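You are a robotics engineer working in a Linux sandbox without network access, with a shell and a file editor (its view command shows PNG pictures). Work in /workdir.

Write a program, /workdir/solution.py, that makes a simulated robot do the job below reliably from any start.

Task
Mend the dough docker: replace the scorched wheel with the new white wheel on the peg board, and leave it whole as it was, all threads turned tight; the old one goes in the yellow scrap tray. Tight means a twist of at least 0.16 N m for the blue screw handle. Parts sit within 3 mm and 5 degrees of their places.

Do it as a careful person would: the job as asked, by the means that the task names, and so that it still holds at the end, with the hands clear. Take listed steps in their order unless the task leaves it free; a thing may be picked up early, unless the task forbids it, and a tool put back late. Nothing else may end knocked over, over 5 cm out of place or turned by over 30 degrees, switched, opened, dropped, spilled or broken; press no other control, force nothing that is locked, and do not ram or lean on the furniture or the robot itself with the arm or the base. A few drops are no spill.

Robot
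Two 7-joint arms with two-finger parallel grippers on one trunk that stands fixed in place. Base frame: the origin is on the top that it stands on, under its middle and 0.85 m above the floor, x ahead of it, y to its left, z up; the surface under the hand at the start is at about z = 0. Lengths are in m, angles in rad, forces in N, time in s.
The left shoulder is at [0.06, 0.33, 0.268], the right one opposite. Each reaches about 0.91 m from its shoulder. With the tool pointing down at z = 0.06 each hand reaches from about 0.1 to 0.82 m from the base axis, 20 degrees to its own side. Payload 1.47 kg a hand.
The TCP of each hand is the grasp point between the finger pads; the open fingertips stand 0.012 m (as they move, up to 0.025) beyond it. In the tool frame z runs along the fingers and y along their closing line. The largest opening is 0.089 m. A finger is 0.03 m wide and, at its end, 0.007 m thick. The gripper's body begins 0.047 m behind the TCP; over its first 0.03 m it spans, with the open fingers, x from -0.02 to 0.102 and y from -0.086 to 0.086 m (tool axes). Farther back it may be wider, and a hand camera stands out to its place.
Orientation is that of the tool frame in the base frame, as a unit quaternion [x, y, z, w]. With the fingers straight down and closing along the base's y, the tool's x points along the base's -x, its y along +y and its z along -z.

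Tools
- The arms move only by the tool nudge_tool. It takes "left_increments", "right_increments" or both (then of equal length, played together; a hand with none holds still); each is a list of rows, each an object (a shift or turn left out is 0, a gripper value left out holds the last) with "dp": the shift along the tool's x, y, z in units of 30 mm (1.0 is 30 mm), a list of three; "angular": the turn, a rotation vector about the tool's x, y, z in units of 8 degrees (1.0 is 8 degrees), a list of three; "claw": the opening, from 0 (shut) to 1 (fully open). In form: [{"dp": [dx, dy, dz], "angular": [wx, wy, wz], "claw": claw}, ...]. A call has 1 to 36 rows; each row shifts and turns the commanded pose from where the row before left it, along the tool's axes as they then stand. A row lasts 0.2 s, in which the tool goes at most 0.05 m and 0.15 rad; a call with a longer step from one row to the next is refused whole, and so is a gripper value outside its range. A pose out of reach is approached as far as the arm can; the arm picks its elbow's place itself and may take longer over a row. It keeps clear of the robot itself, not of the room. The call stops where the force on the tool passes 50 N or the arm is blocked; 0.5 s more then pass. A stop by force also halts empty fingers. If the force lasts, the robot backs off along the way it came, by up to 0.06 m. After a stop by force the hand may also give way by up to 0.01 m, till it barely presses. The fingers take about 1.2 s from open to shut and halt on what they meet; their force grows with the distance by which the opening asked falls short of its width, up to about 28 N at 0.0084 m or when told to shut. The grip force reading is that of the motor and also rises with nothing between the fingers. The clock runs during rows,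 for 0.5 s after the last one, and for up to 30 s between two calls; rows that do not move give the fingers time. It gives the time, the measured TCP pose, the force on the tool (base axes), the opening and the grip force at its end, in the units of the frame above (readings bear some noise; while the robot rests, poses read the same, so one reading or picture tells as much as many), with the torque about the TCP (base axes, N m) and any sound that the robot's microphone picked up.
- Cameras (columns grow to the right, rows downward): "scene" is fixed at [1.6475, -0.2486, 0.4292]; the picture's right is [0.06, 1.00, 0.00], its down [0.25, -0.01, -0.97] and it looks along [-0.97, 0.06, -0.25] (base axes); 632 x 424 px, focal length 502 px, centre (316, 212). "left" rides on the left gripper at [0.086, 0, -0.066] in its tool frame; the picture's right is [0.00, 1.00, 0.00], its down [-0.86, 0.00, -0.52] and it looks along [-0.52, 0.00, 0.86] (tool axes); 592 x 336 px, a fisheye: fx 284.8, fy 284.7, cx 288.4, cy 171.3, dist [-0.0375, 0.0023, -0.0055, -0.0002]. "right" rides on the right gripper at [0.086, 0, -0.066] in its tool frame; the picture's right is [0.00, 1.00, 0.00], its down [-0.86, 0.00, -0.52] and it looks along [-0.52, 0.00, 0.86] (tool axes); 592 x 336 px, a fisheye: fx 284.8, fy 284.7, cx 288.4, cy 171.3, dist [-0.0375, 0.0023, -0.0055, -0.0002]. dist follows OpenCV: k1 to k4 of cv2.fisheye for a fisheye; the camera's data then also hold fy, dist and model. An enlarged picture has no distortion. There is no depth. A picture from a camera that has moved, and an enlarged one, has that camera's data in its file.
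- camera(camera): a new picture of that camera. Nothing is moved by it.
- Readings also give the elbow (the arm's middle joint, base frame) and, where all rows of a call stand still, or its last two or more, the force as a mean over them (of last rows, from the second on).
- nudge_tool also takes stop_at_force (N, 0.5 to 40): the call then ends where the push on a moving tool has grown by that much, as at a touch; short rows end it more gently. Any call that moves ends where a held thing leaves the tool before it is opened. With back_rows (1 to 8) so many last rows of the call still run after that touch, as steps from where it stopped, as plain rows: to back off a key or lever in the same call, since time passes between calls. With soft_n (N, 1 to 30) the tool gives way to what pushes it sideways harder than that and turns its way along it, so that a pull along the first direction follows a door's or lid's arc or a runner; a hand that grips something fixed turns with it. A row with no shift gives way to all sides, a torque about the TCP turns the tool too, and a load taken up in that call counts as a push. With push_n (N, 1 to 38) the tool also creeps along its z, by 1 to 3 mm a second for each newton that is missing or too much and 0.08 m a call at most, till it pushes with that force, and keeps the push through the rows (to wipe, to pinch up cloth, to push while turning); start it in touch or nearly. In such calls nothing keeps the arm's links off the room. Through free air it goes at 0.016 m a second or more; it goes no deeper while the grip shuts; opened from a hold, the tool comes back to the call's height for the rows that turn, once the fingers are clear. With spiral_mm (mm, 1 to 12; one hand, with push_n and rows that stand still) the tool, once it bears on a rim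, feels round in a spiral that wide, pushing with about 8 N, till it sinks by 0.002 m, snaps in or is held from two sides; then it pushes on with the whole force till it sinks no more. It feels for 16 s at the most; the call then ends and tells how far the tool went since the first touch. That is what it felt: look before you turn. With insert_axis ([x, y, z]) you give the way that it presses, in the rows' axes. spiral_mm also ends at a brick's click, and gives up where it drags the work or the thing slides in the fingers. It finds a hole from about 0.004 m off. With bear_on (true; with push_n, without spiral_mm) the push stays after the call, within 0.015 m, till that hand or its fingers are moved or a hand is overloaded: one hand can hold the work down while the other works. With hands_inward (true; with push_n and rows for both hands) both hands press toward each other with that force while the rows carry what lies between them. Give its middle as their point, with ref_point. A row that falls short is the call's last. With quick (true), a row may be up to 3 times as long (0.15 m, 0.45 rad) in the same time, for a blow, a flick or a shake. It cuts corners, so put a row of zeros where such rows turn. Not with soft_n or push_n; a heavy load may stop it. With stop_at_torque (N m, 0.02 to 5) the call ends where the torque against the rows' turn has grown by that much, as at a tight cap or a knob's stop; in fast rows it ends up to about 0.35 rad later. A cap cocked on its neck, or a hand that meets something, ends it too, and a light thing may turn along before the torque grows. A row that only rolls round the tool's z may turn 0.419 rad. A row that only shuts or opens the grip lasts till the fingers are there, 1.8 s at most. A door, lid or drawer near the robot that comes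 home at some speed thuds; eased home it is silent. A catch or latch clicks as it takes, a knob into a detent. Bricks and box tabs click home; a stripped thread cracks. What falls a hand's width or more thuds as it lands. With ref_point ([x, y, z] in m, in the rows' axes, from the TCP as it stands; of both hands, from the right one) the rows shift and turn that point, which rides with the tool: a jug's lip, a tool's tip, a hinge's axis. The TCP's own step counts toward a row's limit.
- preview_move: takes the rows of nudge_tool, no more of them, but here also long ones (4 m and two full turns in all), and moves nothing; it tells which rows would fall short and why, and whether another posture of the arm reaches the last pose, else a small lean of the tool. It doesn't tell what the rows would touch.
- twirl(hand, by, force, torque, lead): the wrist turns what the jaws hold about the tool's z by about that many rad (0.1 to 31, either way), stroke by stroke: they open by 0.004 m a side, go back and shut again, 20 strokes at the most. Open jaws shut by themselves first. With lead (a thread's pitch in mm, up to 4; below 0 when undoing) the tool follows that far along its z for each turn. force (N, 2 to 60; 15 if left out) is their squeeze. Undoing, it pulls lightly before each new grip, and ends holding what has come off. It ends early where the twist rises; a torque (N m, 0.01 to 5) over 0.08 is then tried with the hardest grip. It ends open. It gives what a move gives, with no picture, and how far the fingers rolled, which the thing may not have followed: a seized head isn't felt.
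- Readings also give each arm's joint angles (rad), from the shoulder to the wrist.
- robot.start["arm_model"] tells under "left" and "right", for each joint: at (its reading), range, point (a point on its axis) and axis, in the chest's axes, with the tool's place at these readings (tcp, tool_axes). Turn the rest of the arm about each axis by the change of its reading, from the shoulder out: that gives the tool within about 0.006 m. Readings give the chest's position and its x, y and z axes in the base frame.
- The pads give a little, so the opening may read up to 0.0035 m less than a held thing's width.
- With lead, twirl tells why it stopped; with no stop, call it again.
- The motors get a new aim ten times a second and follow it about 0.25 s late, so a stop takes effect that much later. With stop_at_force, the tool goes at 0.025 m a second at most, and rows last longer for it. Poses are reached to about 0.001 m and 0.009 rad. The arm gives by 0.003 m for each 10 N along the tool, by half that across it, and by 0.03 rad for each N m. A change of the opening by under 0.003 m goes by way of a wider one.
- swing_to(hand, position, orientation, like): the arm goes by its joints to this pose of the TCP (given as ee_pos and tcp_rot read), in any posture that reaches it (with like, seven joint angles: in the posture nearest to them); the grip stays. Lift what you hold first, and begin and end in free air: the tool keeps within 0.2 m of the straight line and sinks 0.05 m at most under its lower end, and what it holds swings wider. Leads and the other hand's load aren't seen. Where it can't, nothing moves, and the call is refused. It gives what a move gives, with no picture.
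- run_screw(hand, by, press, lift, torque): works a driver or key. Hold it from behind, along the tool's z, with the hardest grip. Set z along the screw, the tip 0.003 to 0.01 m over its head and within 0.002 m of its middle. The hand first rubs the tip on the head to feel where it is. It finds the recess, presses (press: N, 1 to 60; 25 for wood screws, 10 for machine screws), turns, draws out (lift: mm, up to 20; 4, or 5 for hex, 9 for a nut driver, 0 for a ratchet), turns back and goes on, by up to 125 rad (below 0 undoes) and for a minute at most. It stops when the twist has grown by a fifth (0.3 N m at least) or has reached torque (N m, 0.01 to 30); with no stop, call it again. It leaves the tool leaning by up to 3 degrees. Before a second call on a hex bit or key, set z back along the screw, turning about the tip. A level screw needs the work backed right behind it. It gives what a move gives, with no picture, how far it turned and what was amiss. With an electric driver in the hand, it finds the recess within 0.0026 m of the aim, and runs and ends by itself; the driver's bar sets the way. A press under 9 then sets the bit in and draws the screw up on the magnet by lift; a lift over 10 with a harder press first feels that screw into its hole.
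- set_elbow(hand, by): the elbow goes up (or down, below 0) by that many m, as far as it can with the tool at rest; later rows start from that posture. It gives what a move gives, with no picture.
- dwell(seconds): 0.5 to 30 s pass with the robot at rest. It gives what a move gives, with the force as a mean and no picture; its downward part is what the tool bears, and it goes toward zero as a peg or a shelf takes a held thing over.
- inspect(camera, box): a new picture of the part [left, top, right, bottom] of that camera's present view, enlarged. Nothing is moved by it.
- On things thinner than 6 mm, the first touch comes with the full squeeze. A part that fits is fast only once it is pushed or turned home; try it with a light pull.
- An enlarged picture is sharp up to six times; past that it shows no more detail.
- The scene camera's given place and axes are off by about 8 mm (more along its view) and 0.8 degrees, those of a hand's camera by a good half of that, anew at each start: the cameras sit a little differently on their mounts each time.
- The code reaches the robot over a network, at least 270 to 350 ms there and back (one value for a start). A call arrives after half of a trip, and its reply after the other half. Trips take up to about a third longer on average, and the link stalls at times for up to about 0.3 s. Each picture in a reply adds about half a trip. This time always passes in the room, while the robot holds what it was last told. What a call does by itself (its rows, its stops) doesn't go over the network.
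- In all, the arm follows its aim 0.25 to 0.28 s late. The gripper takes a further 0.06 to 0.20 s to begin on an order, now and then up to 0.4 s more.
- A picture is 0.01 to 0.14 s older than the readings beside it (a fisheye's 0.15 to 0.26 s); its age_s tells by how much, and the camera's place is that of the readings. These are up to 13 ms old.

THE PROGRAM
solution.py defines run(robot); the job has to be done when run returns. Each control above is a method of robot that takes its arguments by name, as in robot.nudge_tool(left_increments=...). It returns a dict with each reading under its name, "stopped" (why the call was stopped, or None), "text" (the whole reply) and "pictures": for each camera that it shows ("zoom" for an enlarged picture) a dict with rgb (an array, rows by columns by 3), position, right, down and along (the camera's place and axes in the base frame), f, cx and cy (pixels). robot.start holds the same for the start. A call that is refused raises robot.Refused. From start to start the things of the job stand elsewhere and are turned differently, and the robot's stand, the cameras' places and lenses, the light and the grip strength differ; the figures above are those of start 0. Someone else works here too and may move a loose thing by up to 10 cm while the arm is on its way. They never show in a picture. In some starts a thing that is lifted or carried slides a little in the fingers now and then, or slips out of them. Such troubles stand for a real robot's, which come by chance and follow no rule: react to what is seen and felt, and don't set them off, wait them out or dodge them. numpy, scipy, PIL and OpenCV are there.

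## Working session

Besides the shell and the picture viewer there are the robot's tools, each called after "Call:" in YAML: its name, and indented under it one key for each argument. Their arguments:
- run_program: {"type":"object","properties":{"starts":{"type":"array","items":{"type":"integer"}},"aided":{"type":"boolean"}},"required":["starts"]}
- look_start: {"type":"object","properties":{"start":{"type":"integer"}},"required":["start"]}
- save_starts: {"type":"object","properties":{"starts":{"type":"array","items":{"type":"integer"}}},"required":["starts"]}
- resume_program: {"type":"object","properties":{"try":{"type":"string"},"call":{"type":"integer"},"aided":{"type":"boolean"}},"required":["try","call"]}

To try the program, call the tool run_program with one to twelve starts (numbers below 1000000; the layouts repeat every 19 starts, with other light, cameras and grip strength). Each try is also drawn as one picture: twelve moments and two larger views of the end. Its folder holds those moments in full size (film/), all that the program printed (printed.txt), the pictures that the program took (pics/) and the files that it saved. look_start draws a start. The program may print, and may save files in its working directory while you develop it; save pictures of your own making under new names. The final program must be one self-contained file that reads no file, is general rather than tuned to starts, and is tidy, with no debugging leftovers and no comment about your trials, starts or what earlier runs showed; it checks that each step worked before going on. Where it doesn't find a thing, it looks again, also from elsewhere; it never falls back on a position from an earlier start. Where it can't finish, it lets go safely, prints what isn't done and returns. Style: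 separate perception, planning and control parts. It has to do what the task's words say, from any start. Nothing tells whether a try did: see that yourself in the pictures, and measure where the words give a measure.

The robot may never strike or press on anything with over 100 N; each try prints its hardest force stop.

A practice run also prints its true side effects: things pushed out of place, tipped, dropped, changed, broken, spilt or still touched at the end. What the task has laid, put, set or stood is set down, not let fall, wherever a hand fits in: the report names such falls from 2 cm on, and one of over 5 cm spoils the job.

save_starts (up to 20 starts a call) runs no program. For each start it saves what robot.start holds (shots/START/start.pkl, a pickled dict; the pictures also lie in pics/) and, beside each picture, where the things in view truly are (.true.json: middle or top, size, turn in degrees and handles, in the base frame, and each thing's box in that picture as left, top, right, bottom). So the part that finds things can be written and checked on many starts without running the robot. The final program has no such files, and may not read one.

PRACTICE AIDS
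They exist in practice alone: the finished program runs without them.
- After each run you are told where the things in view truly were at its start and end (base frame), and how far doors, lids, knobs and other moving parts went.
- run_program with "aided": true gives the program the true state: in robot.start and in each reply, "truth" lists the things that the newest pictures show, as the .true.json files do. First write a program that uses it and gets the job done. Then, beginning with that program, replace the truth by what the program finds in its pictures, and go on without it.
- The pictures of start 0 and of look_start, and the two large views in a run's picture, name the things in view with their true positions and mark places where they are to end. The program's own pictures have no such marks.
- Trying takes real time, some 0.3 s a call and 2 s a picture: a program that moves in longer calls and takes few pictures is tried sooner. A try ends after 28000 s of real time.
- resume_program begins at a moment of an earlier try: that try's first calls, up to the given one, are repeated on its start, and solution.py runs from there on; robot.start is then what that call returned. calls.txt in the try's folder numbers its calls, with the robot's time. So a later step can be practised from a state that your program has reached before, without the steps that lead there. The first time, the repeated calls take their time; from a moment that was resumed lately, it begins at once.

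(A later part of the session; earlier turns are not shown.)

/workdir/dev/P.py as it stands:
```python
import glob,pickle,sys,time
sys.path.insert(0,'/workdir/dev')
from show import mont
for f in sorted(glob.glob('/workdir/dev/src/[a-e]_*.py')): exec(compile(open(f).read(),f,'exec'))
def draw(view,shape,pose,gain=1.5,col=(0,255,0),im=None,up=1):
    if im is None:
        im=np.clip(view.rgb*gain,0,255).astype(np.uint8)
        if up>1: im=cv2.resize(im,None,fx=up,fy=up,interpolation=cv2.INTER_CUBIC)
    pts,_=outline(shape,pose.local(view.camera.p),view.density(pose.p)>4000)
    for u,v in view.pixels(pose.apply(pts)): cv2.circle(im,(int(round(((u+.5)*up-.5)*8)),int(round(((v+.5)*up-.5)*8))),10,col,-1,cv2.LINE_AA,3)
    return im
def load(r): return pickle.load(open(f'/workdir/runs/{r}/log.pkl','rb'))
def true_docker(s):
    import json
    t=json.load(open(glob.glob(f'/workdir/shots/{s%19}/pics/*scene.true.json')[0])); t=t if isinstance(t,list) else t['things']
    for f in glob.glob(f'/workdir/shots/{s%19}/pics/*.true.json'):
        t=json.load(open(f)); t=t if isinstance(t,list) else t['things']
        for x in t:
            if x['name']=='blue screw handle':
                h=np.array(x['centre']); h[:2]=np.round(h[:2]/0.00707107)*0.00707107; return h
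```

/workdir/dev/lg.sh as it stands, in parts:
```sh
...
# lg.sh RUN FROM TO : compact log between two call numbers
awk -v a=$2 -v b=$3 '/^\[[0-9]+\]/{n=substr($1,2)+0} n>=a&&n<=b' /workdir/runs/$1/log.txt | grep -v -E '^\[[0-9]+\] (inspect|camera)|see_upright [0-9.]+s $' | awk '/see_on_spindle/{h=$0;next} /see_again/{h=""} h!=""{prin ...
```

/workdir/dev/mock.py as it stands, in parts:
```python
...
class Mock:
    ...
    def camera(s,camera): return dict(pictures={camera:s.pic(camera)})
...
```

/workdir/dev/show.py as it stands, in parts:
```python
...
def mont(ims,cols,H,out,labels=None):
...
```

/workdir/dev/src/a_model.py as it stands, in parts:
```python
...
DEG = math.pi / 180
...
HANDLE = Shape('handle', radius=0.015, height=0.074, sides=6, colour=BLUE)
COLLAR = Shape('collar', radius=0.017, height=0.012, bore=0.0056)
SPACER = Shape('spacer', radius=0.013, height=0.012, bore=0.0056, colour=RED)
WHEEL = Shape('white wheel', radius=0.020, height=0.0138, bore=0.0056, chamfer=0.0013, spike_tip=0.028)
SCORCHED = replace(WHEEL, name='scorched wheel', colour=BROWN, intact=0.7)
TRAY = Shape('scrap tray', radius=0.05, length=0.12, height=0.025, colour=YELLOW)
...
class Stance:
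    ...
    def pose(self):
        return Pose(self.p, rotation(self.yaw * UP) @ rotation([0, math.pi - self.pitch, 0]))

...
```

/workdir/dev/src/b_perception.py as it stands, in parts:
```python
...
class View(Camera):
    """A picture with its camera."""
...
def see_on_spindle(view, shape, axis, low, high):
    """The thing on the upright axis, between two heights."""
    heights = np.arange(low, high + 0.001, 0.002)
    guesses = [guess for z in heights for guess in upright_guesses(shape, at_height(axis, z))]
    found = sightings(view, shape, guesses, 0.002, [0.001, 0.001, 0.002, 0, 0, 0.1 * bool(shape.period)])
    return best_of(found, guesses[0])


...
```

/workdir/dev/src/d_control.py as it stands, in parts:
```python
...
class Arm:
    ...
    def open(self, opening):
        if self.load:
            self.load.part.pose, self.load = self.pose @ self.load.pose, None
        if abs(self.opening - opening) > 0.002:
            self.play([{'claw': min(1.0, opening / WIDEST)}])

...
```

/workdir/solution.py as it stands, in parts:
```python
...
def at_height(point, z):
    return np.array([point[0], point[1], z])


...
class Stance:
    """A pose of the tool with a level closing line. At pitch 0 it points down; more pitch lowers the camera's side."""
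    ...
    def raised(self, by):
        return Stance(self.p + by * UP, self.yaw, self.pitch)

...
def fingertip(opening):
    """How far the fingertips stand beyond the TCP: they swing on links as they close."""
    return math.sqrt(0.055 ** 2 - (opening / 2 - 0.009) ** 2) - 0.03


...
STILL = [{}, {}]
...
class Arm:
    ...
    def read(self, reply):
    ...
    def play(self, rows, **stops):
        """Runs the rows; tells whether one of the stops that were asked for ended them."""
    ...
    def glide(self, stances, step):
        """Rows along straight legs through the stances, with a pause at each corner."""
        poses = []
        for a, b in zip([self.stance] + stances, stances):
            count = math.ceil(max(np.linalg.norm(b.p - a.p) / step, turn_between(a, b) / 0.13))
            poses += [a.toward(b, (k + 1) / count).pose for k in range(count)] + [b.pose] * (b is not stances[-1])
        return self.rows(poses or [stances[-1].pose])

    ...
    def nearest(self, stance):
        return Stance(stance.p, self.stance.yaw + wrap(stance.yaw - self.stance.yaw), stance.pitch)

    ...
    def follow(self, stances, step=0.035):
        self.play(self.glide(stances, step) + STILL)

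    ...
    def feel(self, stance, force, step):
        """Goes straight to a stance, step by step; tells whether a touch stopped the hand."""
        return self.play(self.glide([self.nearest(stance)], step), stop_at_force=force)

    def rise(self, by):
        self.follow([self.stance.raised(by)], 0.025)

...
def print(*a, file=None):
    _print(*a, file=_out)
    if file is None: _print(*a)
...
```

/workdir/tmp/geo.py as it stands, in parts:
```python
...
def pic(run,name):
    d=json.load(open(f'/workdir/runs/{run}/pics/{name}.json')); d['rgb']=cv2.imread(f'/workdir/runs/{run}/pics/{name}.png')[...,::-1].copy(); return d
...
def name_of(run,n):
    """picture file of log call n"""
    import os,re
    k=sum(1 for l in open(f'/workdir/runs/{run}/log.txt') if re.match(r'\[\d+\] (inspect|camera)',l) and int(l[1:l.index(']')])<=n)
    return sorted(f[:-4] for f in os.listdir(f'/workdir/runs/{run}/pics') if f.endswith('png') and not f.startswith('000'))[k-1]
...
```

Call:
run_program:
  starts: [39,40,41,42,43,44,45,46,47,48,49,50]
  aided: false

```text
start 39: the program ran to its end; ended at 701 s after 322 calls; force stops 0; side effects: none; picture: runs/014_start39/film.png
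truly, at the start (base frame, m): white wheel middle [0.537, -0.014, 0.105], turned 135.0 degrees; red spacer middle [0.537, -0.014, 0.118], turned 135.0 degrees; white wheel middle [0.537, -0.014, 0.131], turned 135.0 degrees; red spacer middle [0.537, -0.014, 0.144], turned 135.0 degrees; white wheel middle [0.537, -0.014, 0.157], turned 135.0 degrees; red spacer middle [0.537, -0.014, 0.169], turned 135.0 degrees; white wheel middle [0.473, 0.081, 0.027], turned 124.0 degrees; red spacer middle [0.537, -0.014, 0.195], turned 135.0 degrees; white wheel middle [0.537, -0.014, 0.208], turned 135.0 degrees; steel collar middle [0.537, -0.014, 0.221], turned 135.0 degrees; blue screw handle middle [0.537, -0.014, 0.267], turned 135.0 degrees; scorched wheel middle [0.537, -0.014, 0.182], turned 135.0 degrees; docker scrap top [0.672, -0.163, 0.004], turned 135.0 degrees
truly, at the end (base frame, m): white wheel middle [0.538, -0.014, 0.105], turned 132.0 degrees; red spacer middle [0.538, -0.014, 0.118], turned 132.0 degrees; white wheel middle [0.538, -0.014, 0.131], turned 132.0 degrees; red spacer middle [0.538, -0.014, 0.144], turned 132.0 degrees; white wheel middle [0.538, -0.014, 0.157], turned 132.0 degrees; red spacer middle [0.537, -0.014, 0.169], turned 132.0 degrees; white wheel middle [0.537, -0.014, 0.182], turned 102.0 degrees; red spacer middle [0.537, -0.014, 0.195], turned 133.0 degrees; white wheel middle [0.537, -0.013, 0.208], turned 104.0 degrees; steel collar middle [0.537, -0.014, 0.221], turned 134.0 degrees; blue screw handle middle [0.537, -0.014, 0.267], turned 12.0 degrees; scorched wheel middle [0.672, -0.163, 0.011], turned 118.0 degrees; docker scrap top [0.672, -0.163, 0.004], turned 135.0 degrees
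The docker is mended.
322 calls, 2442 s

start 40: the program ran to its end; ended at 692 s after 295 calls; force stops 0; side effects: none; picture: runs/014_start40/film.png
truly, at the start (base frame, m): white wheel middle [0.608, 0.057, 0.105], turned 135.0 degrees; red spacer middle [0.608, 0.057, 0.118], turned 135.0 degrees; white wheel middle [0.608, 0.057, 0.131], turned 135.0 degrees; red spacer middle [0.608, 0.057, 0.144], turned 135.0 degrees; white wheel middle [0.608, 0.057, 0.157], turned 135.0 degrees; red spacer middle [0.608, 0.057, 0.169], turned 135.0 degrees; white wheel middle [0.44, 0.122, 0.027], turned 132.0 degrees; red spacer middle [0.608, 0.057, 0.195], turned 135.0 degrees; white wheel middle [0.608, 0.057, 0.208], turned 135.0 degrees; steel collar middle [0.608, 0.057, 0.221], turned 135.0 degrees; blue screw handle middle [0.608, 0.057, 0.267], turned 135.0 degrees; scorched wheel middle [0.608, 0.057, 0.182], turned 135.0 degrees; docker scrap top [0.742, -0.092, 0.004], turned 135.0 degrees
truly, at the end (base frame, m): white wheel middle [0.608, 0.057, 0.105], turned 132.0 degrees; red spacer middle [0.608, 0.057, 0.118], turned 132.0 degrees; white wheel middle [0.608, 0.057, 0.131], turned 132.0 degrees; red spacer middle [0.608, 0.057, 0.144], turned 132.0 degrees; white wheel middle [0.608, 0.057, 0.157], turned 132.0 degrees; red spacer middle [0.608, 0.057, 0.169], turned 132.0 degrees; white wheel middle [0.608, 0.056, 0.182], turned 132.0 degrees; red spacer middle [0.608, 0.057, 0.195], turned 131.0 degrees; white wheel middle [0.608, 0.057, 0.208], turned 133.0 degrees; steel collar middle [0.609, 0.057, 0.221], turned 132.0 degrees; blue screw handle middle [0.608, 0.057, 0.267], turned 12.0 degrees; scorched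 wheel middle [0.74, -0.092, 0.011], turned 123.0 degrees; docker scrap top [0.742, -0.092, 0.004], turned 135.0 degrees; syrup jug middle [0.163, -0.445, 0.05], turned -25.0 degrees
The docker is mended.
295 calls, 2447 s

start 41: the program ran to its end; ended at 707 s after 315 calls; force stops 0; side effects: none; picture: runs/014_start41/film.png
truly, at the start (base frame, m): white wheel middle [0.431, 0.021, 0.105], turned 135.0 degrees; white wheel middle [0.431, 0.021, 0.131], turned 135.0 degrees; white wheel middle [0.431, 0.021, 0.157], turned 135.0 degrees; white wheel middle [0.316, 0.076, 0.027], turned 142.0 degrees; white wheel middle [0.431, 0.021, 0.208], turned 135.0 degrees; steel collar middle [0.431, 0.021, 0.221], turned 135.0 degrees; blue screw handle middle [0.431, 0.021, 0.267], turned 135.0 degrees; scorched wheel middle [0.431, 0.021, 0.182], turned 135.0 degrees; docker scrap top [0.566, -0.127, 0.004], turned 135.0 degrees; docker spindle middle [0.431, 0.021, 0.128], turned 135.0 degrees
truly, at the end (base frame, m): white wheel middle [0.431, 0.021, 0.105], turned 132.0 degrees; red spacer middle [0.431, 0.021, 0.118], turned 132.0 degrees; white wheel middle [0.431, 0.021, 0.131], turned 132.0 degrees; red spacer middle [0.431, 0.021, 0.144], turned 132.0 degrees; white wheel middle [0.431, 0.021, 0.157], turned 132.0 degrees; red spacer middle [0.431, 0.021, 0.169], turned 132.0 degrees; white wheel middle [0.431, 0.022, 0.182], turned 133.0 degrees; red spacer middle [0.431, 0.021, 0.195], turned 98.0 degrees; white wheel middle [0.432, 0.021, 0.208], turned 103.0 degrees; steel collar middle [0.431, 0.021, 0.221], turned 102.0 degrees; blue screw handle middle [0.431, 0.021, 0.267], turned 11.0 degrees; scorched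 wheel middle [0.563, -0.129, 0.011], turned 119.0 degrees; docker scrap top [0.565, -0.128, 0.004], turned 135.0 degrees; tapered steel bowl middle [0.431, -0.445, 0.031], turned 135.0 degrees
The docker is mended.
315 calls, 2555 s

start 42: the program ran to its end; ended at 756 s after 321 calls; force stops 0; side effects: none; picture: runs/014_start42/film.png
truly, at the start (base frame, m): white wheel middle [0.608, 0.057, 0.105], turned 135.0 degrees; red spacer middle [0.608, 0.057, 0.118], turned 135.0 degrees; white wheel middle [0.608, 0.057, 0.131], turned 135.0 degrees; red spacer middle [0.608, 0.057, 0.144], turned 135.0 degrees; white wheel middle [0.608, 0.057, 0.157], turned 135.0 degrees; red spacer middle [0.608, 0.057, 0.169], turned 135.0 degrees; white wheel middle [0.396, 0.099, 0.027], turned 118.0 degrees; red spacer middle [0.608, 0.057, 0.195], turned 135.0 degrees; white wheel middle [0.608, 0.057, 0.208], turned 135.0 degrees; steel collar middle [0.608, 0.057, 0.221], turned 135.0 degrees; blue screw handle middle [0.608, 0.057, 0.267], turned 135.0 degrees; scorched wheel middle [0.608, 0.057, 0.182], turned 135.0 degrees; docker scrap top [0.742, -0.092, 0.004], turned 135.0 degrees
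truly, at the end (base frame, m): white wheel middle [0.608, 0.056, 0.105], turned 132.0 degrees; red spacer middle [0.608, 0.056, 0.118], turned 132.0 degrees; white wheel middle [0.608, 0.056, 0.131], turned 132.0 degrees; red spacer middle [0.608, 0.056, 0.144], turned 132.0 degrees; white wheel middle [0.608, 0.056, 0.157], turned 132.0 degrees; red spacer middle [0.608, 0.056, 0.169], turned 132.0 degrees; white wheel middle [0.608, 0.057, 0.182], turned 133.0 degrees; red spacer middle [0.609, 0.056, 0.195], turned 146.0 degrees; white wheel middle [0.609, 0.056, 0.208], turned 133.0 degrees; steel collar middle [0.609, 0.056, 0.221], turned 131.0 degrees; blue screw handle middle [0.608, 0.057, 0.267], turned 13.0 degrees; scorched wheel middle [0.74, -0.091, 0.011], turned 119.0 degrees; docker scrap top [0.742, -0.092, 0.004], turned 135.0 degrees; syrup jug middle [0.163, -0.445, 0.05], turned -25.0 degrees
Trying again: the white wheel does not sit right.
Trying again: the collar slipped out of the left hand.
The docker is mended.
321 calls, 2627 s

start 43: the program ran to its end; ended at 658 s after 286 calls; force stops 0; side effects: none; picture: runs/014_start43/film.png
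truly, at the start (base frame, m): white wheel middle [0.431, 0.021, 0.105], turned 135.0 degrees; white wheel middle [0.431, 0.021, 0.131], turned 135.0 degrees; white wheel middle [0.431, 0.021, 0.157], turned 135.0 degrees; white wheel middle [0.317, 0.128, 0.027], turned 116.0 degrees; white wheel middle [0.431, 0.021, 0.208], turned 135.0 degrees; steel collar middle [0.431, 0.021, 0.221], turned 135.0 degrees; blue screw handle middle [0.431, 0.021, 0.267], turned 135.0 degrees; scorched wheel middle [0.431, 0.021, 0.182], turned 135.0 degrees; docker scrap top [0.566, -0.127, 0.004], turned 135.0 degrees
truly, at the end (base frame, m): white wheel middle [0.431, 0.021, 0.105], turned 132.0 degrees; red spacer middle [0.431, 0.021, 0.118], turned 132.0 degrees; white wheel middle [0.431, 0.021, 0.131], turned 132.0 degrees; red spacer middle [0.431, 0.021, 0.144], turned 132.0 degrees; white wheel middle [0.431, 0.021, 0.157], turned 132.0 degrees; red spacer middle [0.431, 0.021, 0.169], turned 132.0 degrees; white wheel middle [0.431, 0.021, 0.182], turned 102.0 degrees; red spacer middle [0.431, 0.021, 0.195], turned 135.0 degrees; white wheel middle [0.431, 0.022, 0.208], turned 133.0 degrees; steel collar middle [0.431, 0.021, 0.221], turned 127.0 degrees; blue screw handle middle [0.431, 0.021, 0.267], turned 14.0 degrees; scorched wheel middle [0.562, -0.124, 0.011], turned 123.0 degrees; docker scrap top [0.565, -0.128, 0.004], turned 135.0 degrees; tapered steel bowl middle [0.431, -0.445, 0.031], turned 135.0 degrees
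The docker is mended.
286 calls, 2425 s

start 44: the program ran to its end; ended at 645 s after 294 calls; force stops 0; side effects: none; picture: runs/014_start44/film.png
truly, at the start (base frame, m): white wheel middle [0.467, -0.014, 0.105], turned 135.0 degrees; red spacer middle [0.467, -0.014, 0.118], turned 135.0 degrees; white wheel middle [0.467, -0.014, 0.131], turned 135.0 degrees; red spacer middle [0.467, -0.014, 0.144], turned 135.0 degrees; white wheel middle [0.467, -0.014, 0.157], turned 135.0 degrees; red spacer middle [0.467, -0.014, 0.169], turned 135.0 degrees; white wheel middle [0.281, -0.001, 0.027], turned 99.0 degrees; red spacer middle [0.467, -0.014, 0.195], turned 135.0 degrees; white wheel middle [0.467, -0.014, 0.208], turned 135.0 degrees; steel collar middle [0.467, -0.014, 0.221], turned 135.0 degrees; blue screw handle middle [0.467, -0.014, 0.267], turned 135.0 degrees; scorched wheel middle [0.467, -0.014, 0.182], turned 135.0 degrees; docker scrap top [0.601, -0.163, 0.004], turned 135.0 degrees; docker spindle middle [0.467, -0.014, 0.128], turned 135.0 degrees; pastry brush middle [0.269, -0.226, 0.005], turned 147.0 degrees
truly, at the end (base frame, m): white wheel middle [0.467, -0.014, 0.105], turned 132.0 degrees; red spacer middle [0.467, -0.014, 0.118], turned 132.0 degrees; white wheel middle [0.467, -0.014, 0.131], turned 132.0 degrees; red spacer middle [0.467, -0.014, 0.144], turned 132.0 degrees; white wheel middle [0.467, -0.014, 0.157], turned 132.0 degrees; red spacer middle [0.467, -0.014, 0.169], turned 132.0 degrees; white wheel middle [0.467, -0.014, 0.182], turned 101.0 degrees; red spacer middle [0.467, -0.014, 0.195], turned 115.0 degrees; white wheel middle [0.467, -0.014, 0.208], turned 102.0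 degrees; steel collar middle [0.467, -0.014, 0.221], turned 136.0 degrees; blue screw handle middle [0.467, -0.014, 0.267], turned 74.0 degrees; scorched wheel middle [0.599, -0.164, 0.011], turned 120.0 degrees; docker scrap top [0.6, -0.163, 0.004], turned 135.0 degrees; pastry brush middle [0.269, -0.226, 0.005], turned 147.0 degrees
The docker is mended.
294 calls, 2411 s

start 45: the program ran to its end; ended at 747 s after 328 calls; force stops 0; side effects: none; picture: runs/014_start45/film.png
truly, at the start (base frame, m): white wheel middle [0.431, 0.021, 0.105], turned 135.0 degrees; red spacer middle [0.431, 0.021, 0.118], turned 135.0 degrees; white wheel middle [0.431, 0.021, 0.131], turned 135.0 degrees; red spacer middle [0.431, 0.021, 0.144], turned 135.0 degrees; white wheel middle [0.431, 0.021, 0.157], turned 135.0 degrees; red spacer middle [0.431, 0.021, 0.169], turned 135.0 degrees; white wheel middle [0.26, 0.209, 0.027], turned 118.0 degrees; red spacer middle [0.431, 0.021, 0.195], turned 135.0 degrees; white wheel middle [0.431, 0.021, 0.208], turned 135.0 degrees; steel collar middle [0.431, 0.021, 0.221], turned 135.0 degrees; blue screw handle middle [0.431, 0.021, 0.267], turned 135.0 degrees; scorched wheel middle [0.431, 0.021, 0.182], turned 135.0 degrees; docker scrap top [0.566, -0.127, 0.004], turned 135.0 degrees
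truly, at the end (base frame, m): white wheel middle [0.431, 0.021, 0.105], turned 132.0 degrees; red spacer middle [0.431, 0.021, 0.118], turned 132.0 degrees; white wheel middle [0.431, 0.021, 0.131], turned 132.0 degrees; red spacer middle [0.431, 0.021, 0.144], turned 132.0 degrees; white wheel middle [0.431, 0.021, 0.157], turned 132.0 degrees; red spacer middle [0.431, 0.021, 0.169], turned 132.0 degrees; white wheel middle [0.432, 0.021, 0.182], turned 103.0 degrees; red spacer middle [0.431, 0.021, 0.195], turned 116.0 degrees; white wheel middle [0.431, 0.021, 0.208], turned 134.0 degrees; steel collar middle [0.432, 0.021, 0.221], turned 132.0 degrees; blue screw handle middle [0.431, 0.021, 0.267], turned 14.0 degrees; scorched wheel middle [0.562, -0.125, 0.011], turned 122.0 degrees; docker scrap top [0.566, -0.127, 0.004], turned 135.0 degrees; tapered steel bowl middle [0.431, -0.445, 0.031], turned 135.0 degrees
Trying again: the white wheel does not sit right.
Trying again: the fingers met something on their way to the white wheel.
Trying again: the white wheel is not where it was.
The docker is mended.
328 calls, 2707 s

start 46: the program ran to its end; ended at 492 s after 188 calls; force stops 0; side effects: docker worn was dropped, not set down; picture: runs/014_start46/film.png
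truly, at the start (base frame, m): white wheel middle [0.608, 0.057, 0.105], turned 135.0 degrees; red spacer middle [0.608, 0.057, 0.118], turned 135.0 degrees; white wheel middle [0.608, 0.057, 0.131], turned 135.0 degrees; red spacer middle [0.608, 0.057, 0.144], turned 135.0 degrees; white wheel middle [0.608, 0.057, 0.157], turned 135.0 degrees; red spacer middle [0.608, 0.057, 0.169], turned 135.0 degrees; white wheel middle [0.432, 0.032, 0.027], turned 134.0 degrees; red spacer middle [0.608, 0.057, 0.195], turned 135.0 degrees; white wheel middle [0.608, 0.057, 0.208], turned 135.0 degrees; steel collar middle [0.608, 0.057, 0.221], turned 135.0 degrees; blue screw handle middle [0.608, 0.057, 0.267], turned 135.0 degrees; scorched wheel middle [0.608, 0.057, 0.182], turned 135.0 degrees; docker scrap top [0.742, -0.092, 0.004], turned 135.0 degrees
truly, at the end (base frame, m): white wheel middle [0.608, 0.057, 0.105], turned 137.0 degrees; red spacer middle [0.608, 0.057, 0.118], turned 137.0 degrees; white wheel middle [0.608, 0.057, 0.131], turned 137.0 degrees; red spacer middle [0.608, 0.057, 0.144], turned 137.0 degrees; white wheel middle [0.608, 0.057, 0.157], turned 137.0 degrees; red spacer middle [0.608, 0.057, 0.17], turned 137.0 degrees; white wheel middle [0.432, 0.032, 0.027], turned 134.0 degrees; red spacer middle [0.321, 0.109, 0.006], turned 168.0 degrees; white wheel middle [0.43, -0.081, 0.007], turned 120.0 degrees; steel collar middle [0.51, -0.051, 0.006], turned 47.0 degrees; blue screw handle middle [0.431, 0.171, 0.037], turned -150.0 degrees; scorched wheel middle [0.726, -0.08, 0.011], turned -172.0 degrees; docker scrap top [0.745, -0.089, 0.004], turned 136.0 degrees; syrup jug middle [0.163, -0.445, 0.05], turned -25.0 degrees
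Trying again: the scorched wheel slipped out of the right hand.
Trying again: the fingers met something on their way to the scorched wheel.
Trying again: the fingers met something on their way to the scorched wheel.
Trying again: the fingers met something on their way to the scorched wheel.
Trying again: the fingers met something on their way to the scorched wheel.
Trying again: the fingers met something on their way to the scorched wheel.
Trying again: the fingers met something on their way to the scorched wheel.
Trying again: the fingers met something on their way to the scorched wheel.
Trying again: the fingers met something on their way to the scorched wheel.
Trying again: the fingers met something on their way to the scorched wheel.
Stopped: the scorched wheel gives too much trouble. Not done: putting the scorched wheel in the tray; putting the new wheel and the other rings on; screwing the handle tight.
188 calls, 1507 s

start 47: the program ran to its end; ended at 701 s after 320 calls; force stops 0; side effects: none; picture: runs/014_start47/film.png
truly, at the start (base frame, m): white wheel middle [0.467, -0.014, 0.105], turned 135.0 degrees; red spacer middle [0.467, -0.014, 0.118], turned 135.0 degrees; white wheel middle [0.467, -0.014, 0.131], turned 135.0 degrees; red spacer middle [0.467, -0.014, 0.144], turned 135.0 degrees; white wheel middle [0.467, -0.014, 0.157], turned 135.0 degrees; red spacer middle [0.467, -0.014, 0.169], turned 135.0 degrees; white wheel middle [0.317, 0.159, 0.027], turned 162.0 degrees; red spacer middle [0.467, -0.014, 0.195], turned 135.0 degrees; white wheel middle [0.467, -0.014, 0.208], turned 135.0 degrees; steel collar middle [0.467, -0.014, 0.221], turned 135.0 degrees; blue screw handle middle [0.467, -0.014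, 0.267], turned 135.0 degrees; scorched wheel middle [0.467, -0.014, 0.182], turned 135.0 degrees; docker scrap top [0.601, -0.163, 0.004], turned 135.0 degrees; docker spindle middle [0.467, -0.014, 0.128], turned 135.0 degrees; peg board middle [0.317, 0.159, 0.015], turned 162.0 degrees
truly, at the end (base frame, m): white wheel middle [0.467, -0.013, 0.105], turned 132.0 degrees; red spacer middle [0.467, -0.013, 0.118], turned 132.0 degrees; white wheel middle [0.467, -0.013, 0.131], turned 132.0 degrees; red spacer middle [0.467, -0.013, 0.144], turned 132.0 degrees; white wheel middle [0.467, -0.013, 0.157], turned 132.0 degrees; red spacer middle [0.467, -0.013, 0.169], turned 132.0 degrees; white wheel middle [0.467, -0.013, 0.182], turned 162.0 degrees; red spacer middle [0.467, -0.014, 0.195], turned 116.0 degrees; white wheel middle [0.467, -0.014, 0.208], turned 132.0 degrees; steel collar middle [0.466, -0.014, 0.221], turned 102.0 degrees; blue screw handle middle [0.467, -0.014, 0.267], turned 14.0 degrees; scorched wheel middle [0.59, -0.16, 0.011], turned 119.0 degrees; docker scrap top [0.6, -0.164, 0.004], turned 135.0 degrees; pastry brush middle [0.269, -0.226, 0.005], turned 147.0 degrees
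The docker is mended.
320 calls, 2652 s

start 48: the program ran to its end; ended at 682 s after 302 calls; force stops 0; side effects: none; picture: runs/014_start48/film.png
truly, at the start (base frame, m): white wheel middle [0.608, 0.057, 0.105], turned 135.0 degrees; red spacer middle [0.608, 0.057, 0.118], turned 135.0 degrees; white wheel middle [0.608, 0.057, 0.131], turned 135.0 degrees; red spacer middle [0.608, 0.057, 0.144], turned 135.0 degrees; white wheel middle [0.608, 0.057, 0.157], turned 135.0 degrees; red spacer middle [0.608, 0.057, 0.169], turned 135.0 degrees; white wheel middle [0.442, 0.152, 0.027], turned 160.0 degrees; red spacer middle [0.608, 0.057, 0.195], turned 135.0 degrees; white wheel middle [0.608, 0.057, 0.208], turned 135.0 degrees; steel collar middle [0.608, 0.057, 0.221], turned 135.0 degrees; blue screw handle middle [0.608, 0.057, 0.267], turned 135.0 degrees; scorched wheel middle [0.608, 0.057, 0.182], turned 135.0 degrees; docker scrap top [0.742, -0.092, 0.004], turned 135.0 degrees; peg board middle [0.442, 0.152, 0.015], turned 160.0 degrees
truly, at the end (base frame, m): white wheel middle [0.608, 0.057, 0.105], turned 132.0 degrees; red spacer middle [0.608, 0.057, 0.118], turned 132.0 degrees; white wheel middle [0.608, 0.057, 0.131], turned 132.0 degrees; red spacer middle [0.608, 0.057, 0.144], turned 132.0 degrees; white wheel middle [0.608, 0.057, 0.157], turned 132.0 degrees; red spacer middle [0.608, 0.057, 0.169], turned 132.0 degrees; white wheel middle [0.608, 0.056, 0.182], turned 163.0 degrees; red spacer middle [0.608, 0.056, 0.195], turned 133.0 degrees; white wheel middle [0.608, 0.056, 0.208], turned 133.0 degrees; steel collar middle [0.608, 0.056, 0.221], turned 133.0 degrees; blue screw handle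 middle [0.608, 0.057, 0.267], turned 13.0 degrees; scorched wheel middle [0.742, -0.092, 0.011], turned 118.0 degrees; docker scrap top [0.743, -0.092, 0.004], turned 135.0 degrees; syrup jug middle [0.163, -0.445, 0.05], turned -25.0 degrees
The docker is mended.
302 calls, 2457 s

start 49: the program ran to its end; ended at 828 s after 358 calls; force stops 0; side effects: none; picture: runs/014_start49/film.png
truly, at the start (base frame, m): white wheel middle [0.431, -0.05, 0.105], turned 135.0 degrees; white wheel middle [0.431, -0.05, 0.131], turned 135.0 degrees; white wheel middle [0.431, -0.05, 0.157], turned 135.0 degrees; white wheel middle [0.295, 0.005, 0.027], turned 107.0 degrees; red spacer middle [0.431, -0.05, 0.195], turned 135.0 degrees; white wheel middle [0.431, -0.05, 0.208], turned 135.0 degrees; steel collar middle [0.431, -0.05, 0.221], turned 135.0 degrees; blue screw handle middle [0.431, -0.05, 0.267], turned 135.0 degrees; scorched wheel middle [0.431, -0.05, 0.182], turned 135.0 degrees; docker scrap top [0.566, -0.198, 0.004], turned 135.0 degrees; docker spindle middle [0.431, -0.05, 0.128], turned 135.0 degrees
truly, at the end (base frame, m): white wheel middle [0.431, -0.049, 0.105], turned 132.0 degrees; white wheel middle [0.431, -0.049, 0.131], turned 132.0 degrees; red spacer middle [0.431, -0.049, 0.144], turned 132.0 degrees; white wheel middle [0.431, -0.049, 0.157], turned 132.0 degrees; red spacer middle [0.431, -0.049, 0.169], turned 132.0 degrees; white wheel middle [0.431, -0.05, 0.182], turned 102.0 degrees; red spacer middle [0.432, -0.05, 0.195], turned 123.0 degrees; white wheel middle [0.432, -0.05, 0.208], turned 105.0 degrees; steel collar middle [0.432, -0.05, 0.221], turned 150.0 degrees; blue screw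 handle middle [0.431, -0.049, 0.267], turned 16.0 degrees; scorched wheel middle [0.565, -0.198, 0.011], turned 63.0 degrees; docker scrap top [0.566, -0.198, 0.004], turned 135.0 degrees; pastry brush middle [0.233, -0.262, 0.005], turned 147.0 degrees
Trying again: the scorched wheel slipped out of the right hand.
Trying again: the fingers met something on their way to the scorched wheel.
Trying again: the fingers met something on their way to the scorched wheel.
Trying again: the fingers met something on their way to the scorched wheel.
The docker is mended.
358 calls, 2664 s

start 50: the program ran to its end; ended at 1044 s after 297 calls; force stops 0; side effects: none; picture: runs/014_start50/film.png
truly, at the start (base frame, m): white wheel middle [0.608, 0.057, 0.105], turned 135.0 degrees; red spacer middle [0.608, 0.057, 0.118], turned 135.0 degrees; white wheel middle [0.608, 0.057, 0.131], turned 135.0 degrees; white wheel middle [0.608, 0.057, 0.157], turned 135.0 degrees; red spacer middle [0.608, 0.057, 0.169], turned 135.0 degrees; white wheel middle [0.437, 0.087, 0.027], turned 138.0 degrees; red spacer middle [0.608, 0.057, 0.195], turned 135.0 degrees; white wheel middle [0.608, 0.057, 0.208], turned 135.0 degrees; steel collar middle [0.608, 0.057, 0.221], turned 135.0 degrees; blue screw handle middle [0.608, 0.057, 0.267], turned 135.0 degrees; scorched wheel middle [0.608, 0.057, 0.182], turned 135.0 degrees; docker scrap top [0.742, -0.092, 0.004], turned 135.0 degrees
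truly, at the end (base frame, m): white wheel middle [0.608, 0.056, 0.105], turned 136.0 degrees; red spacer middle [0.608, 0.056, 0.118], turned 136.0 degrees; white wheel middle [0.608, 0.056, 0.131], turned 136.0 degrees; red spacer middle [0.608, 0.056, 0.144], turned 136.0 degrees; white wheel middle [0.608, 0.056, 0.157], turned 136.0 degrees; red spacer middle [0.608, 0.056, 0.169], turned 136.0 degrees; white wheel middle [0.608, 0.057, 0.182], turned 138.0 degrees; red spacer middle [0.608, 0.057, 0.195], turned 152.0 degrees; white wheel middle [0.608, 0.057, 0.208], turned 139.0 degrees; steel collar middle [0.399, 0.198, 0.006], turned 152.0 degrees; blue screw handle middle [0.45, -0.06, 0.037], turned -180.0 degrees; scorched wheel middle [0.741, -0.094, 0.011], turned 134.0 degrees; docker scrap top [0.742, -0.092, 0.004], turned 135.0 degrees; syrup jug middle [0.163, -0.445, 0.05], turned -25.0 degrees
Trying again: the white wheel is not where it was.
Stopped: the white wheel is nowhere to be seen. Not done: putting the new wheel and the other rings on; screwing the handle tight.
297 calls, 2742 s
```

```bash
cd /workdir; for s in 42 45 50; do echo "--- $s"; grep -n -E 'see_on_spindle.*wheel|Trying|== put_on_sp|^\[[0-9]+\] inspect' runs/014_start$s/log.txt | awk '/inspect/{split($1,a,"[][]");n=a[2];next}{print n, $0}' | grep -v '== put' | sed -E 's/[0-9]+: +//; s/see_on_spindle [0-9.]+s //; s/tilt 0.0 //' | cut -c1-110 | head -16; done
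```

```text
--- 42
91 white wheel q 0.75 p 0.6088 0.0573 0.2086 yaw 17 
91 scorched wheel q 0.00 p 0.6088 0.0570 0.2061 yaw 0 
93 white wheel q 0.74 p 0.6089 0.0571 0.2080 yaw 17 
129 white wheel q 0.00 p 0.6088 0.0570 0.1803 yaw 0 
129 scorched wheel q 0.65 p 0.6090 0.0572 0.1829 yaw 17 
137 scorched wheel q 0.70 p 0.6082 0.0572 0.1830 yaw 18 
176 white wheel q 0.51 p 0.6093 0.0570 0.1828 yaw 22 
176 257:Trying again: the white wheel does not sit right.
179 white wheel q 0.71 p 0.6091 0.0571 0.1828 yaw 17 
192 white wheel q 0.70 p 0.6087 0.0570 0.1827 yaw 17 
232 white wheel q 0.71 p 0.6089 0.0563 0.2086 yaw 17 
238 356:Trying again: the collar slipped out of the left hand.
--- 45
86 white wheel q 0.71 p 0.4319 0.0214 0.2081 yaw 17 
86 scorched wheel q 0.00 p 0.4322 0.0213 0.2061 yaw 0 
88 white wheel q 0.73 p 0.4319 0.0213 0.2083 yaw 17 
129 white wheel q 0.00 p 0.4322 0.0213 0.1803 yaw 0 
129 scorched wheel q 0.64 p 0.4321 0.0213 0.1826 yaw 17 
137 scorched wheel q 0.72 p 0.4323 0.0213 0.1822 yaw 17 
176 white wheel q 0.49 p 0.4325 0.0206 0.1829 yaw 21 
176 257:Trying again: the white wheel does not sit right.
179 white wheel q 0.49 p 0.4327 0.0208 0.1826 yaw 23 
195 white wheel q 0.68 p 0.4328 0.0212 0.1823 yaw 17 
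218 323:Trying again: the fingers met something on their way to the white wheel.
222 331:Trying again: the white wheel is not where it was.
248 white wheel q 0.75 p 0.4322 0.0205 0.2082 yaw 18 
--- 50
101 white wheel q 0.71 p 0.6072 0.0568 0.2089 yaw 17 
101 scorched wheel q 0.00 p 0.6073 0.0567 0.2061 yaw 0 
103 white wheel q 0.72 p 0.6074 0.0570 0.2089 yaw 17 
141 white wheel q 0.00 p 0.6073 0.0567 0.1803 yaw 0 
141 scorched wheel q 0.72 p 0.6074 0.0568 0.1833 yaw 17 
149 scorched wheel q 0.71 p 0.6075 0.0561 0.1829 yaw 17 
193 white wheel q 0.49 p 0.6071 0.0567 0.1832 yaw 15 
235 white wheel q 0.36 p 0.6077 0.0536 0.2116 yaw 21 
235 336:Trying again: the white wheel is not where it was.
238 white wheel q 0.51 p 0.6069 0.0563 0.2089 yaw 22 
```

```bash
cd /workdir/tmp; cat > rec.py <<'EOF'
from geo import *
import os
SH={s.name:s for s in (HANDLE,COLLAR,SPACER,WHEEL,SCORCHED,TRAY)}
def recs(run,name,n=None):
    return [(m,a,t) for nm,m,a,t in pickle.load(open(f'/workdir/runs/{run}/rec.pkl','rb')) if nm==name and (n is None or m==n)]
def view(run,n,err): return View(pic(run,name_of(run,n)),err)
EOF
python3 - <<'EOF'
from rec import *
ims=[];labs=[]
for s,n in ((42,176),(42,179),(45,176),(45,179),(50,193),(50,235),(50,238),(50,103)):
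    run=f'014_start{s}'; m,a,t=recs(run,'see_on_spindle',n)[0]; v=view(run,n,a[0])
    f=see_on_spindle(v,SH[a[1]],*a[2:]); ims.append(draw(v,WHEEL,f.pose,1.2)); labs.append(f'{s}:{n} {f.quality:.2f} y{f.pose.yaw/DEG:.0f}')
mont(ims,4,336,'/workdir/tmp/a.png',labs)
EOF
```

```text
(no output)
```

View /workdir/tmp/a.png

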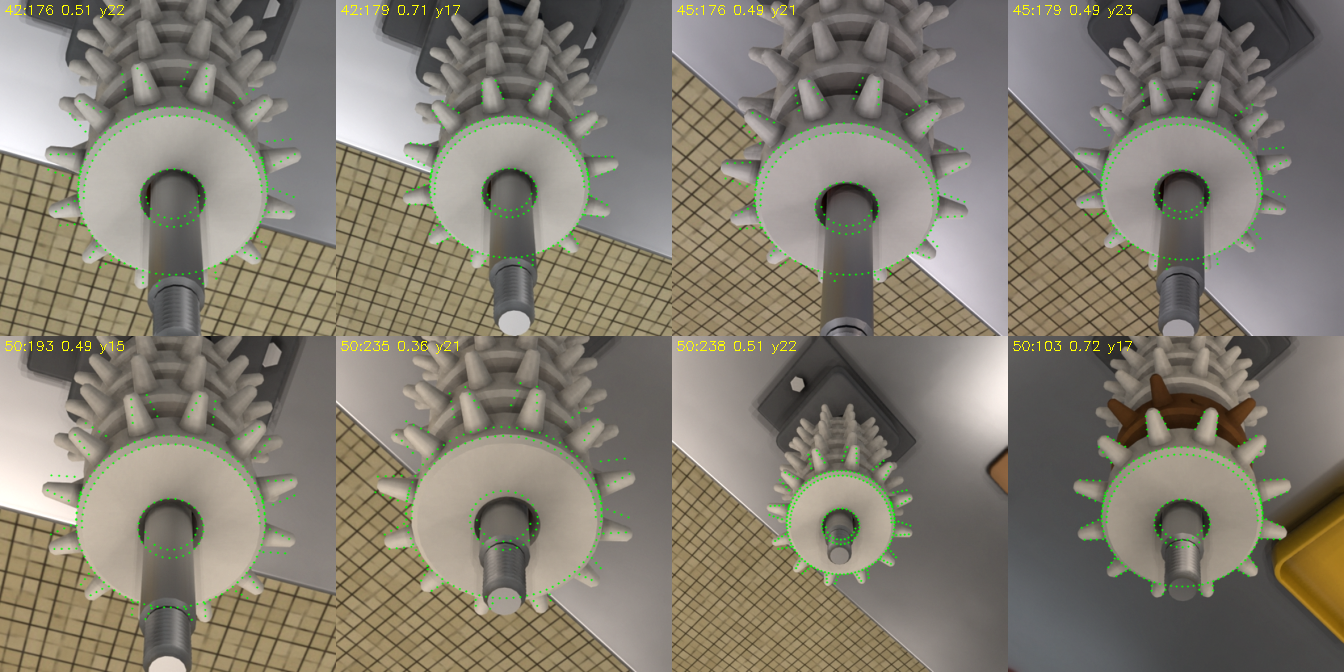

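```bash
cd /workdir; f() { grep -v -E 'inspect|camera|see_upright|see_dropped' | sed -E 's/hand out of reach, approached as far as the arm can//; s/scorched wheel/SW/g; s/0\.([0-9]{3})[0-9]/.\1/g; s/ tilt 0.0//g; s/ q( -?[0-9]\.[0-9]){7}//; s/ [0-9]+\/[0-9]+//; s/row [0-9]+ +the force on the tool chang/F/' | cut -c1-150; }; for s in 46 49; do echo "--- $s"; n=$(grep -n 'slipped' runs/014_start$s/log.txt | head -1 | cut -d: -f1); tail -n +$((n-7)) runs/014_start$s/log.txt | f | awk 'NR<9 || /see_any|see_again|feel|spikes|sightings|grip/' | head -30; done
```

```text
--- 46
[138] r take.feel n18 p .604 .057 .198 y-43 p15 w .068 f 0.4 -0.2 -0.3 tz 0.02  
[139] r settle.follow n3 p .605 .058 .199 y-43 p15 w .068 f 0.3 -0.1 0.2 tz 0.01  
[140] r take.grip n1 p .605 .058 .199 y-43 p15 w .056 f 0.1 0.0 0.1 tz 0.00  
[141] r take.feel n18 p .605 .059 .287 y-43 p15 w .056 f -0.8 0.1 0.3 tz 0.00  
== put_in_tray right
[142] r cross.follow n16 p .720 -.089 .103 y-47 p15 w .056 f 0.4 -0.0 -0.6 tz -0.02  
[143] r rise.follow n4 p .719 -.089 .143 y-47 p15 w .008 f -0.5 -0.4 0.0 tz 0.00 STOP row 4  the held thing left the too 
Trying again: the SW slipped out of the right hand.
    see_any_way 30.0s SW q 0.74 p .724 -.083 .011 yaw 7 
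    spikes_present 0.0s [7, 37, 97, 127, 157, 187, 217, 277, 307]
    see_again 0.3s SW q 0.77 p .724 -.083 .011 yaw 7 
[152] r take.feel n15 p .725 -.083 .044 y-128 p0 w .068 f 0.9 1.3 1.6 tz 0.00 STOP F 
    see_again 0.2s SW q 0.76 p .724 -.082 .011 yaw 7 
[156] r take.feel n16 p .724 -.082 .044 y-98 p-0 w .068 f -0.2 0.2 -0.2 tz 0.01 STOP F 
    see_again 0.4s SW q 0.79 p .725 -.082 .011 yaw 7 
[160] r take.feel n15 p .725 -.082 .043 y-158 p-0 w .068 f -0.2 -0.4 0.6 tz -0.01 STOP F 
    see_again 0.2s SW q 0.78 p .725 -.082 .011 yaw 7 
[164] r take.feel n15 p .725 -.082 .043 y-68 p0 w .068 f -0.3 0.8 1.0 tz 0.02 STOP F 
    see_again 0.2s SW q 0.79 p .726 -.081 .011 yaw 7 
[168] r take.feel n15 p .726 -.081 .044 y172 p0 w .068 f -0.1 1.1 1.8 tz 0.00 STOP F 
    see_again 0.2s SW q 0.79 p .727 -.081 .011 yaw 7 
    see_again 0.3s SW q 0.74 p .727 -.081 .011 yaw 7 
[174] r take.feel n16 p .727 -.082 .046 y142 p-15 w .068 f -0.6 -0.8 1.5 tz -0.03 STOP F 
    see_again 0.2s SW q 0.80 p .727 -.081 .011 yaw 7 
[178] r take.feel n15 p .728 -.081 .046 y-128 p-15 w .069 f -1.5 -0.3 2.2 tz 0.02 STOP F 
    see_again 0.2s SW q 0.79 p .728 -.081 .011 yaw 7 
[182] r take.feel n15 p .727 -.081 .047 y-158 p-15 w .068 f -0.2 -0.7 1.5 tz -0.05 STOP F 
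    see_again 0.2s SW q 0.79 p .728 -.080 .011 yaw 7 
[186] r take.feel n15 p .729 -.080 .041 y-98 p-15 w .068 f -0.9 -0.4 1.3 tz 0.01 STOP F 
--- 49
[156] r cross.follow n15 p .560 -.199 .101 y-45 p-0 w .054 f 0.5 0.0 -0.8 tz 0.00  
[157] r rise.follow n4 p .560 -.199 .140 y-45 p-0 w .053 f -0.3 -0.1 0.2 tz 0.00  
    sightings 0.1s ['scrap tray q 0.80 p .569 -.196 .012 yaw 136 ']
    see_in_hand 0.4s SW q 0.00 p -.000 .000 .016 tilt 0.8 yaw 90  slid 0.0 0.0 -0.0
[160] r settle.follow n6 p .559 -.199 .140 y-45 p-0 w .000 f -0.7 0.1 -1.6 tz 0.02 STOP row 1  the held thing left the too 
Trying again: the SW slipped out of the right hand.
== recover SW
[161] r recover.open n1 p .559 -.199 .140 y-45 p-0 w .069 f 0.0 -0.0 0.0 tz -0.01  
    see_any_way 25.3s SW q 0.54 p .581 -.208 .014 yaw 13 
    see_any_way 24.8s SW q 0.62 p .577 -.211 .014 yaw 13 
    spikes_present 0.0s [13, 103, 163, 193, 283, 313]
    see_again 0.2s SW q 0.66 p .577 -.211 .014 yaw 13 
[174] r take.feel n15 p .578 -.207 .043 y-152 p-0 w .069 f -0.5 0.8 2.0 tz 0.02 STOP F 
    see_again 0.3s SW q 0.65 p .581 -.209 .014 yaw 13 
[179] r take.feel n15 p .583 -.209 .042 y-92 p-0 w .069 f -0.1 0.3 2.3 tz 0.01 STOP F 
    see_again 0.3s SW q 0.65 p .579 -.210 .014 yaw 13 
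[184] r take.feel n16 p .579 -.210 .043 y-122 p0 w .069 f 0.1 0.9 1.4 tz 0.01 STOP F 
    see_again 0.3s SW q 0.62 p .576 -.209 .013 yaw 13 
[189] r take.feel n16 p .576 -.209 .030 y178 p-0 w .069 f 0.4 -0.3 -0.3 tz -0.04  
    see_again 0.3s SW q 0.73 p .576 -.209 .014 yaw 13 
[195] r take.grip n1 p .576 -.209 .030 y178 p0 w .053 f 0.1 0.0 0.1 tz 0.03  
[196] r take.feel n16 p .574 -.208 .106 y178 p0 w .053 f 0.6 -0.2 -0.2 tz -0.01  
    sightings 0.1s ['scrap tray q 0.78 p .569 -.197 .011 yaw 136 ']
[203] r lower.feel n8 p .565 -.199 .033 y-44 p0 w .053 f 0.0 -1.1 -1.0 tz -0.03  
[204] r lower.feel n12 p .567 -.199 .030 y-44 p1 w .053 f -0.6 0.4 -0.2 tz 0.02 STOP F 
    see_again 0.2s SW q 0.68 p .569 -.198 .013 yaw 152 
    sightings 0.1s ['scrap tray q 0.93 p .569 -.198 .012 yaw 135 ']
    see_again 0.2s white wheel q 0.90 p .295 .004 .027 yaw 17 
[215] l take.feel n16 p .293 .002 .043 y32 p0 w .068 f 0.8 -0.5 -0.2 tz 0.03  
    see_again 0.2s white wheel q 0.81 p .295 .004 .027 yaw 17 
```

```bash
cd /workdir; cat dev/src/[a-d]_*.py > solution.py; cat >> solution.py <<'EOF'

class A(Arm):
    def __init__(s, robot):
        s.robot, s.name, s.load = robot, 'right', None
        s.read(robot.start)
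def run(robot):
    a = A(robot)
    def truth(tag):
        r = robot.camera(camera='right')
        print(tag, [(t['name'][:8], np.round(t['centre'], 4).tolist(), t['yaw'], t.get('tilt')) for t in r['truth'] if 'centre' in t and t['name'][:4] in ('scor', 'yell')])
        return [np.array(t['centre']) for t in r['truth'] if t['name'][:4] == 'scor'][0]
    def show(tag): print(tag, np.round(a.pose.p, 4), np.round(a.force, 1), round(a.opening, 4))
    a.rise(0.04)
    w = truth('before')
    a.play([{'claw': 0.0}])
    for goal, push in (([0.742, -0.092], 3), ([0.742 + 0.007, -0.092 - 0.024], 3), ([0.742, -0.092], 2)):
        st = Stance(at_height(w, 0.0178 + fingertip(0)), -45 * DEG)
        a.follow([a.nearest(st.raised(0.02))]); show('above')
        print(a.feel(st.raised(-0.005), 3, 0.002)); show('touch')
        a.play(STILL * 2 + a.glide([a.nearest(Stance(at_height(goal, a.pose.p[2]), st.yaw))], 0.003) + STILL, push_n=push); show('dragged')
        a.rise(0.05)
        w = truth('after')
EOF
```

```text
(no output)
```

Call:
resume_program:
  try: "014_start46"
  call: 152
  aided: true

```text
start 46: the program ran to its end; ended at 429 s after 18 calls; force stops 0; side effects: none; picture: runs/015_start46/film.png
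truly, at the start (base frame, m): white wheel middle [0.608, 0.057, 0.105], turned 135.0 degrees; red spacer middle [0.608, 0.057, 0.118], turned 135.0 degrees; white wheel middle [0.608, 0.057, 0.131], turned 135.0 degrees; red spacer middle [0.608, 0.057, 0.144], turned 135.0 degrees; white wheel middle [0.608, 0.057, 0.157], turned 135.0 degrees; red spacer middle [0.608, 0.057, 0.169], turned 135.0 degrees; white wheel middle [0.432, 0.032, 0.027], turned 134.0 degrees; red spacer middle [0.608, 0.057, 0.195], turned 135.0 degrees; white wheel middle [0.608, 0.057, 0.208], turned 135.0 degrees; steel collar middle [0.608, 0.057, 0.221], turned 135.0 degrees; blue screw handle middle [0.608, 0.057, 0.267], turned 135.0 degrees; scorched wheel middle [0.608, 0.057, 0.182], turned 135.0 degrees; docker scrap top [0.742, -0.092, 0.004], turned 135.0 degrees
truly, at the end (base frame, m): white wheel middle [0.608, 0.057, 0.105], turned 137.0 degrees; red spacer middle [0.608, 0.057, 0.118], turned 137.0 degrees; white wheel middle [0.608, 0.057, 0.131], turned 137.0 degrees; red spacer middle [0.608, 0.057, 0.144], turned 137.0 degrees; white wheel middle [0.608, 0.057, 0.157], turned 137.0 degrees; red spacer middle [0.608, 0.057, 0.17], turned 137.0 degrees; white wheel middle [0.432, 0.032, 0.027], turned 134.0 degrees; white wheel middle [0.43, -0.081, 0.007], turned 120.0 degrees; steel collar middle [0.509, -0.051, 0.006], turned 47.0 degrees; blue screw handle middle [0.431, 0.171, 0.037], turned -150.0 degrees; scorched wheel middle [0.747, -0.088, 0.011], turned 8.0 degrees; docker scrap top [0.744, -0.091, 0.004], turned 134.0 degrees; yellow scrap tray middle [0.744, -0.091, 0.013], turned 134.0 degrees; docker spindle middle [0.608, 0.057, 0.128], turned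 137.0 degrees; dough docker leaflet middle [0.92, -0.328, 0.133], turned 136.0 degrees; pastry brush middle [0.41, -0.156, 0.005], turned 147.0 degrees
before [('scorched', [0.746, -0.073, 0.011], 7.0, 0), ('yellow s', [0.743, -0.091, 0.013], 134.0, 0)]
above [ 0.7377 -0.0764  0.0695] [-0.5 -0.1  1.4] 0.0
False
touch [ 0.7374 -0.0765  0.0597] [ 0.2 -0.4  0.1] 0.0
dragged [ 0.7432 -0.0918  0.0421] [-0.4  0.   2.4] 0.0
after [('scorched', [0.746, -0.073, 0.011], 7.0, 0), ('yellow s', [0.744, -0.091, 0.013], 134.0, 0)]
above [ 0.7397 -0.092   0.0895] [ 0.3 -0.2 -0.4] 0.0
False
touch [ 0.7413 -0.077   0.0447] [-0.2  0.5  0.3] 0.0
dragged [ 0.7411 -0.0802  0.0423] [0.8 1.  3.5] 0.0
after [('scorched', [0.745, -0.077, 0.011], 7.0, 0), ('yellow s', [0.744, -0.091, 0.013], 134.0, 0)]
above [ 0.7394 -0.0805  0.0579] [ 0.2  0.2 -0.8] 0.0
False
touch [ 0.7398 -0.0787  0.0478] [-0.3  0.3  0. ] 0.0
dragged [ 0.7422 -0.0929  0.0424] [-0.   0.5  2.4] 0.0
after [('scorched', [0.747, -0.088, 0.011], 8.0, 0), ('yellow s', [0.744, -0.091, 0.013], 134.0, 0)]
```

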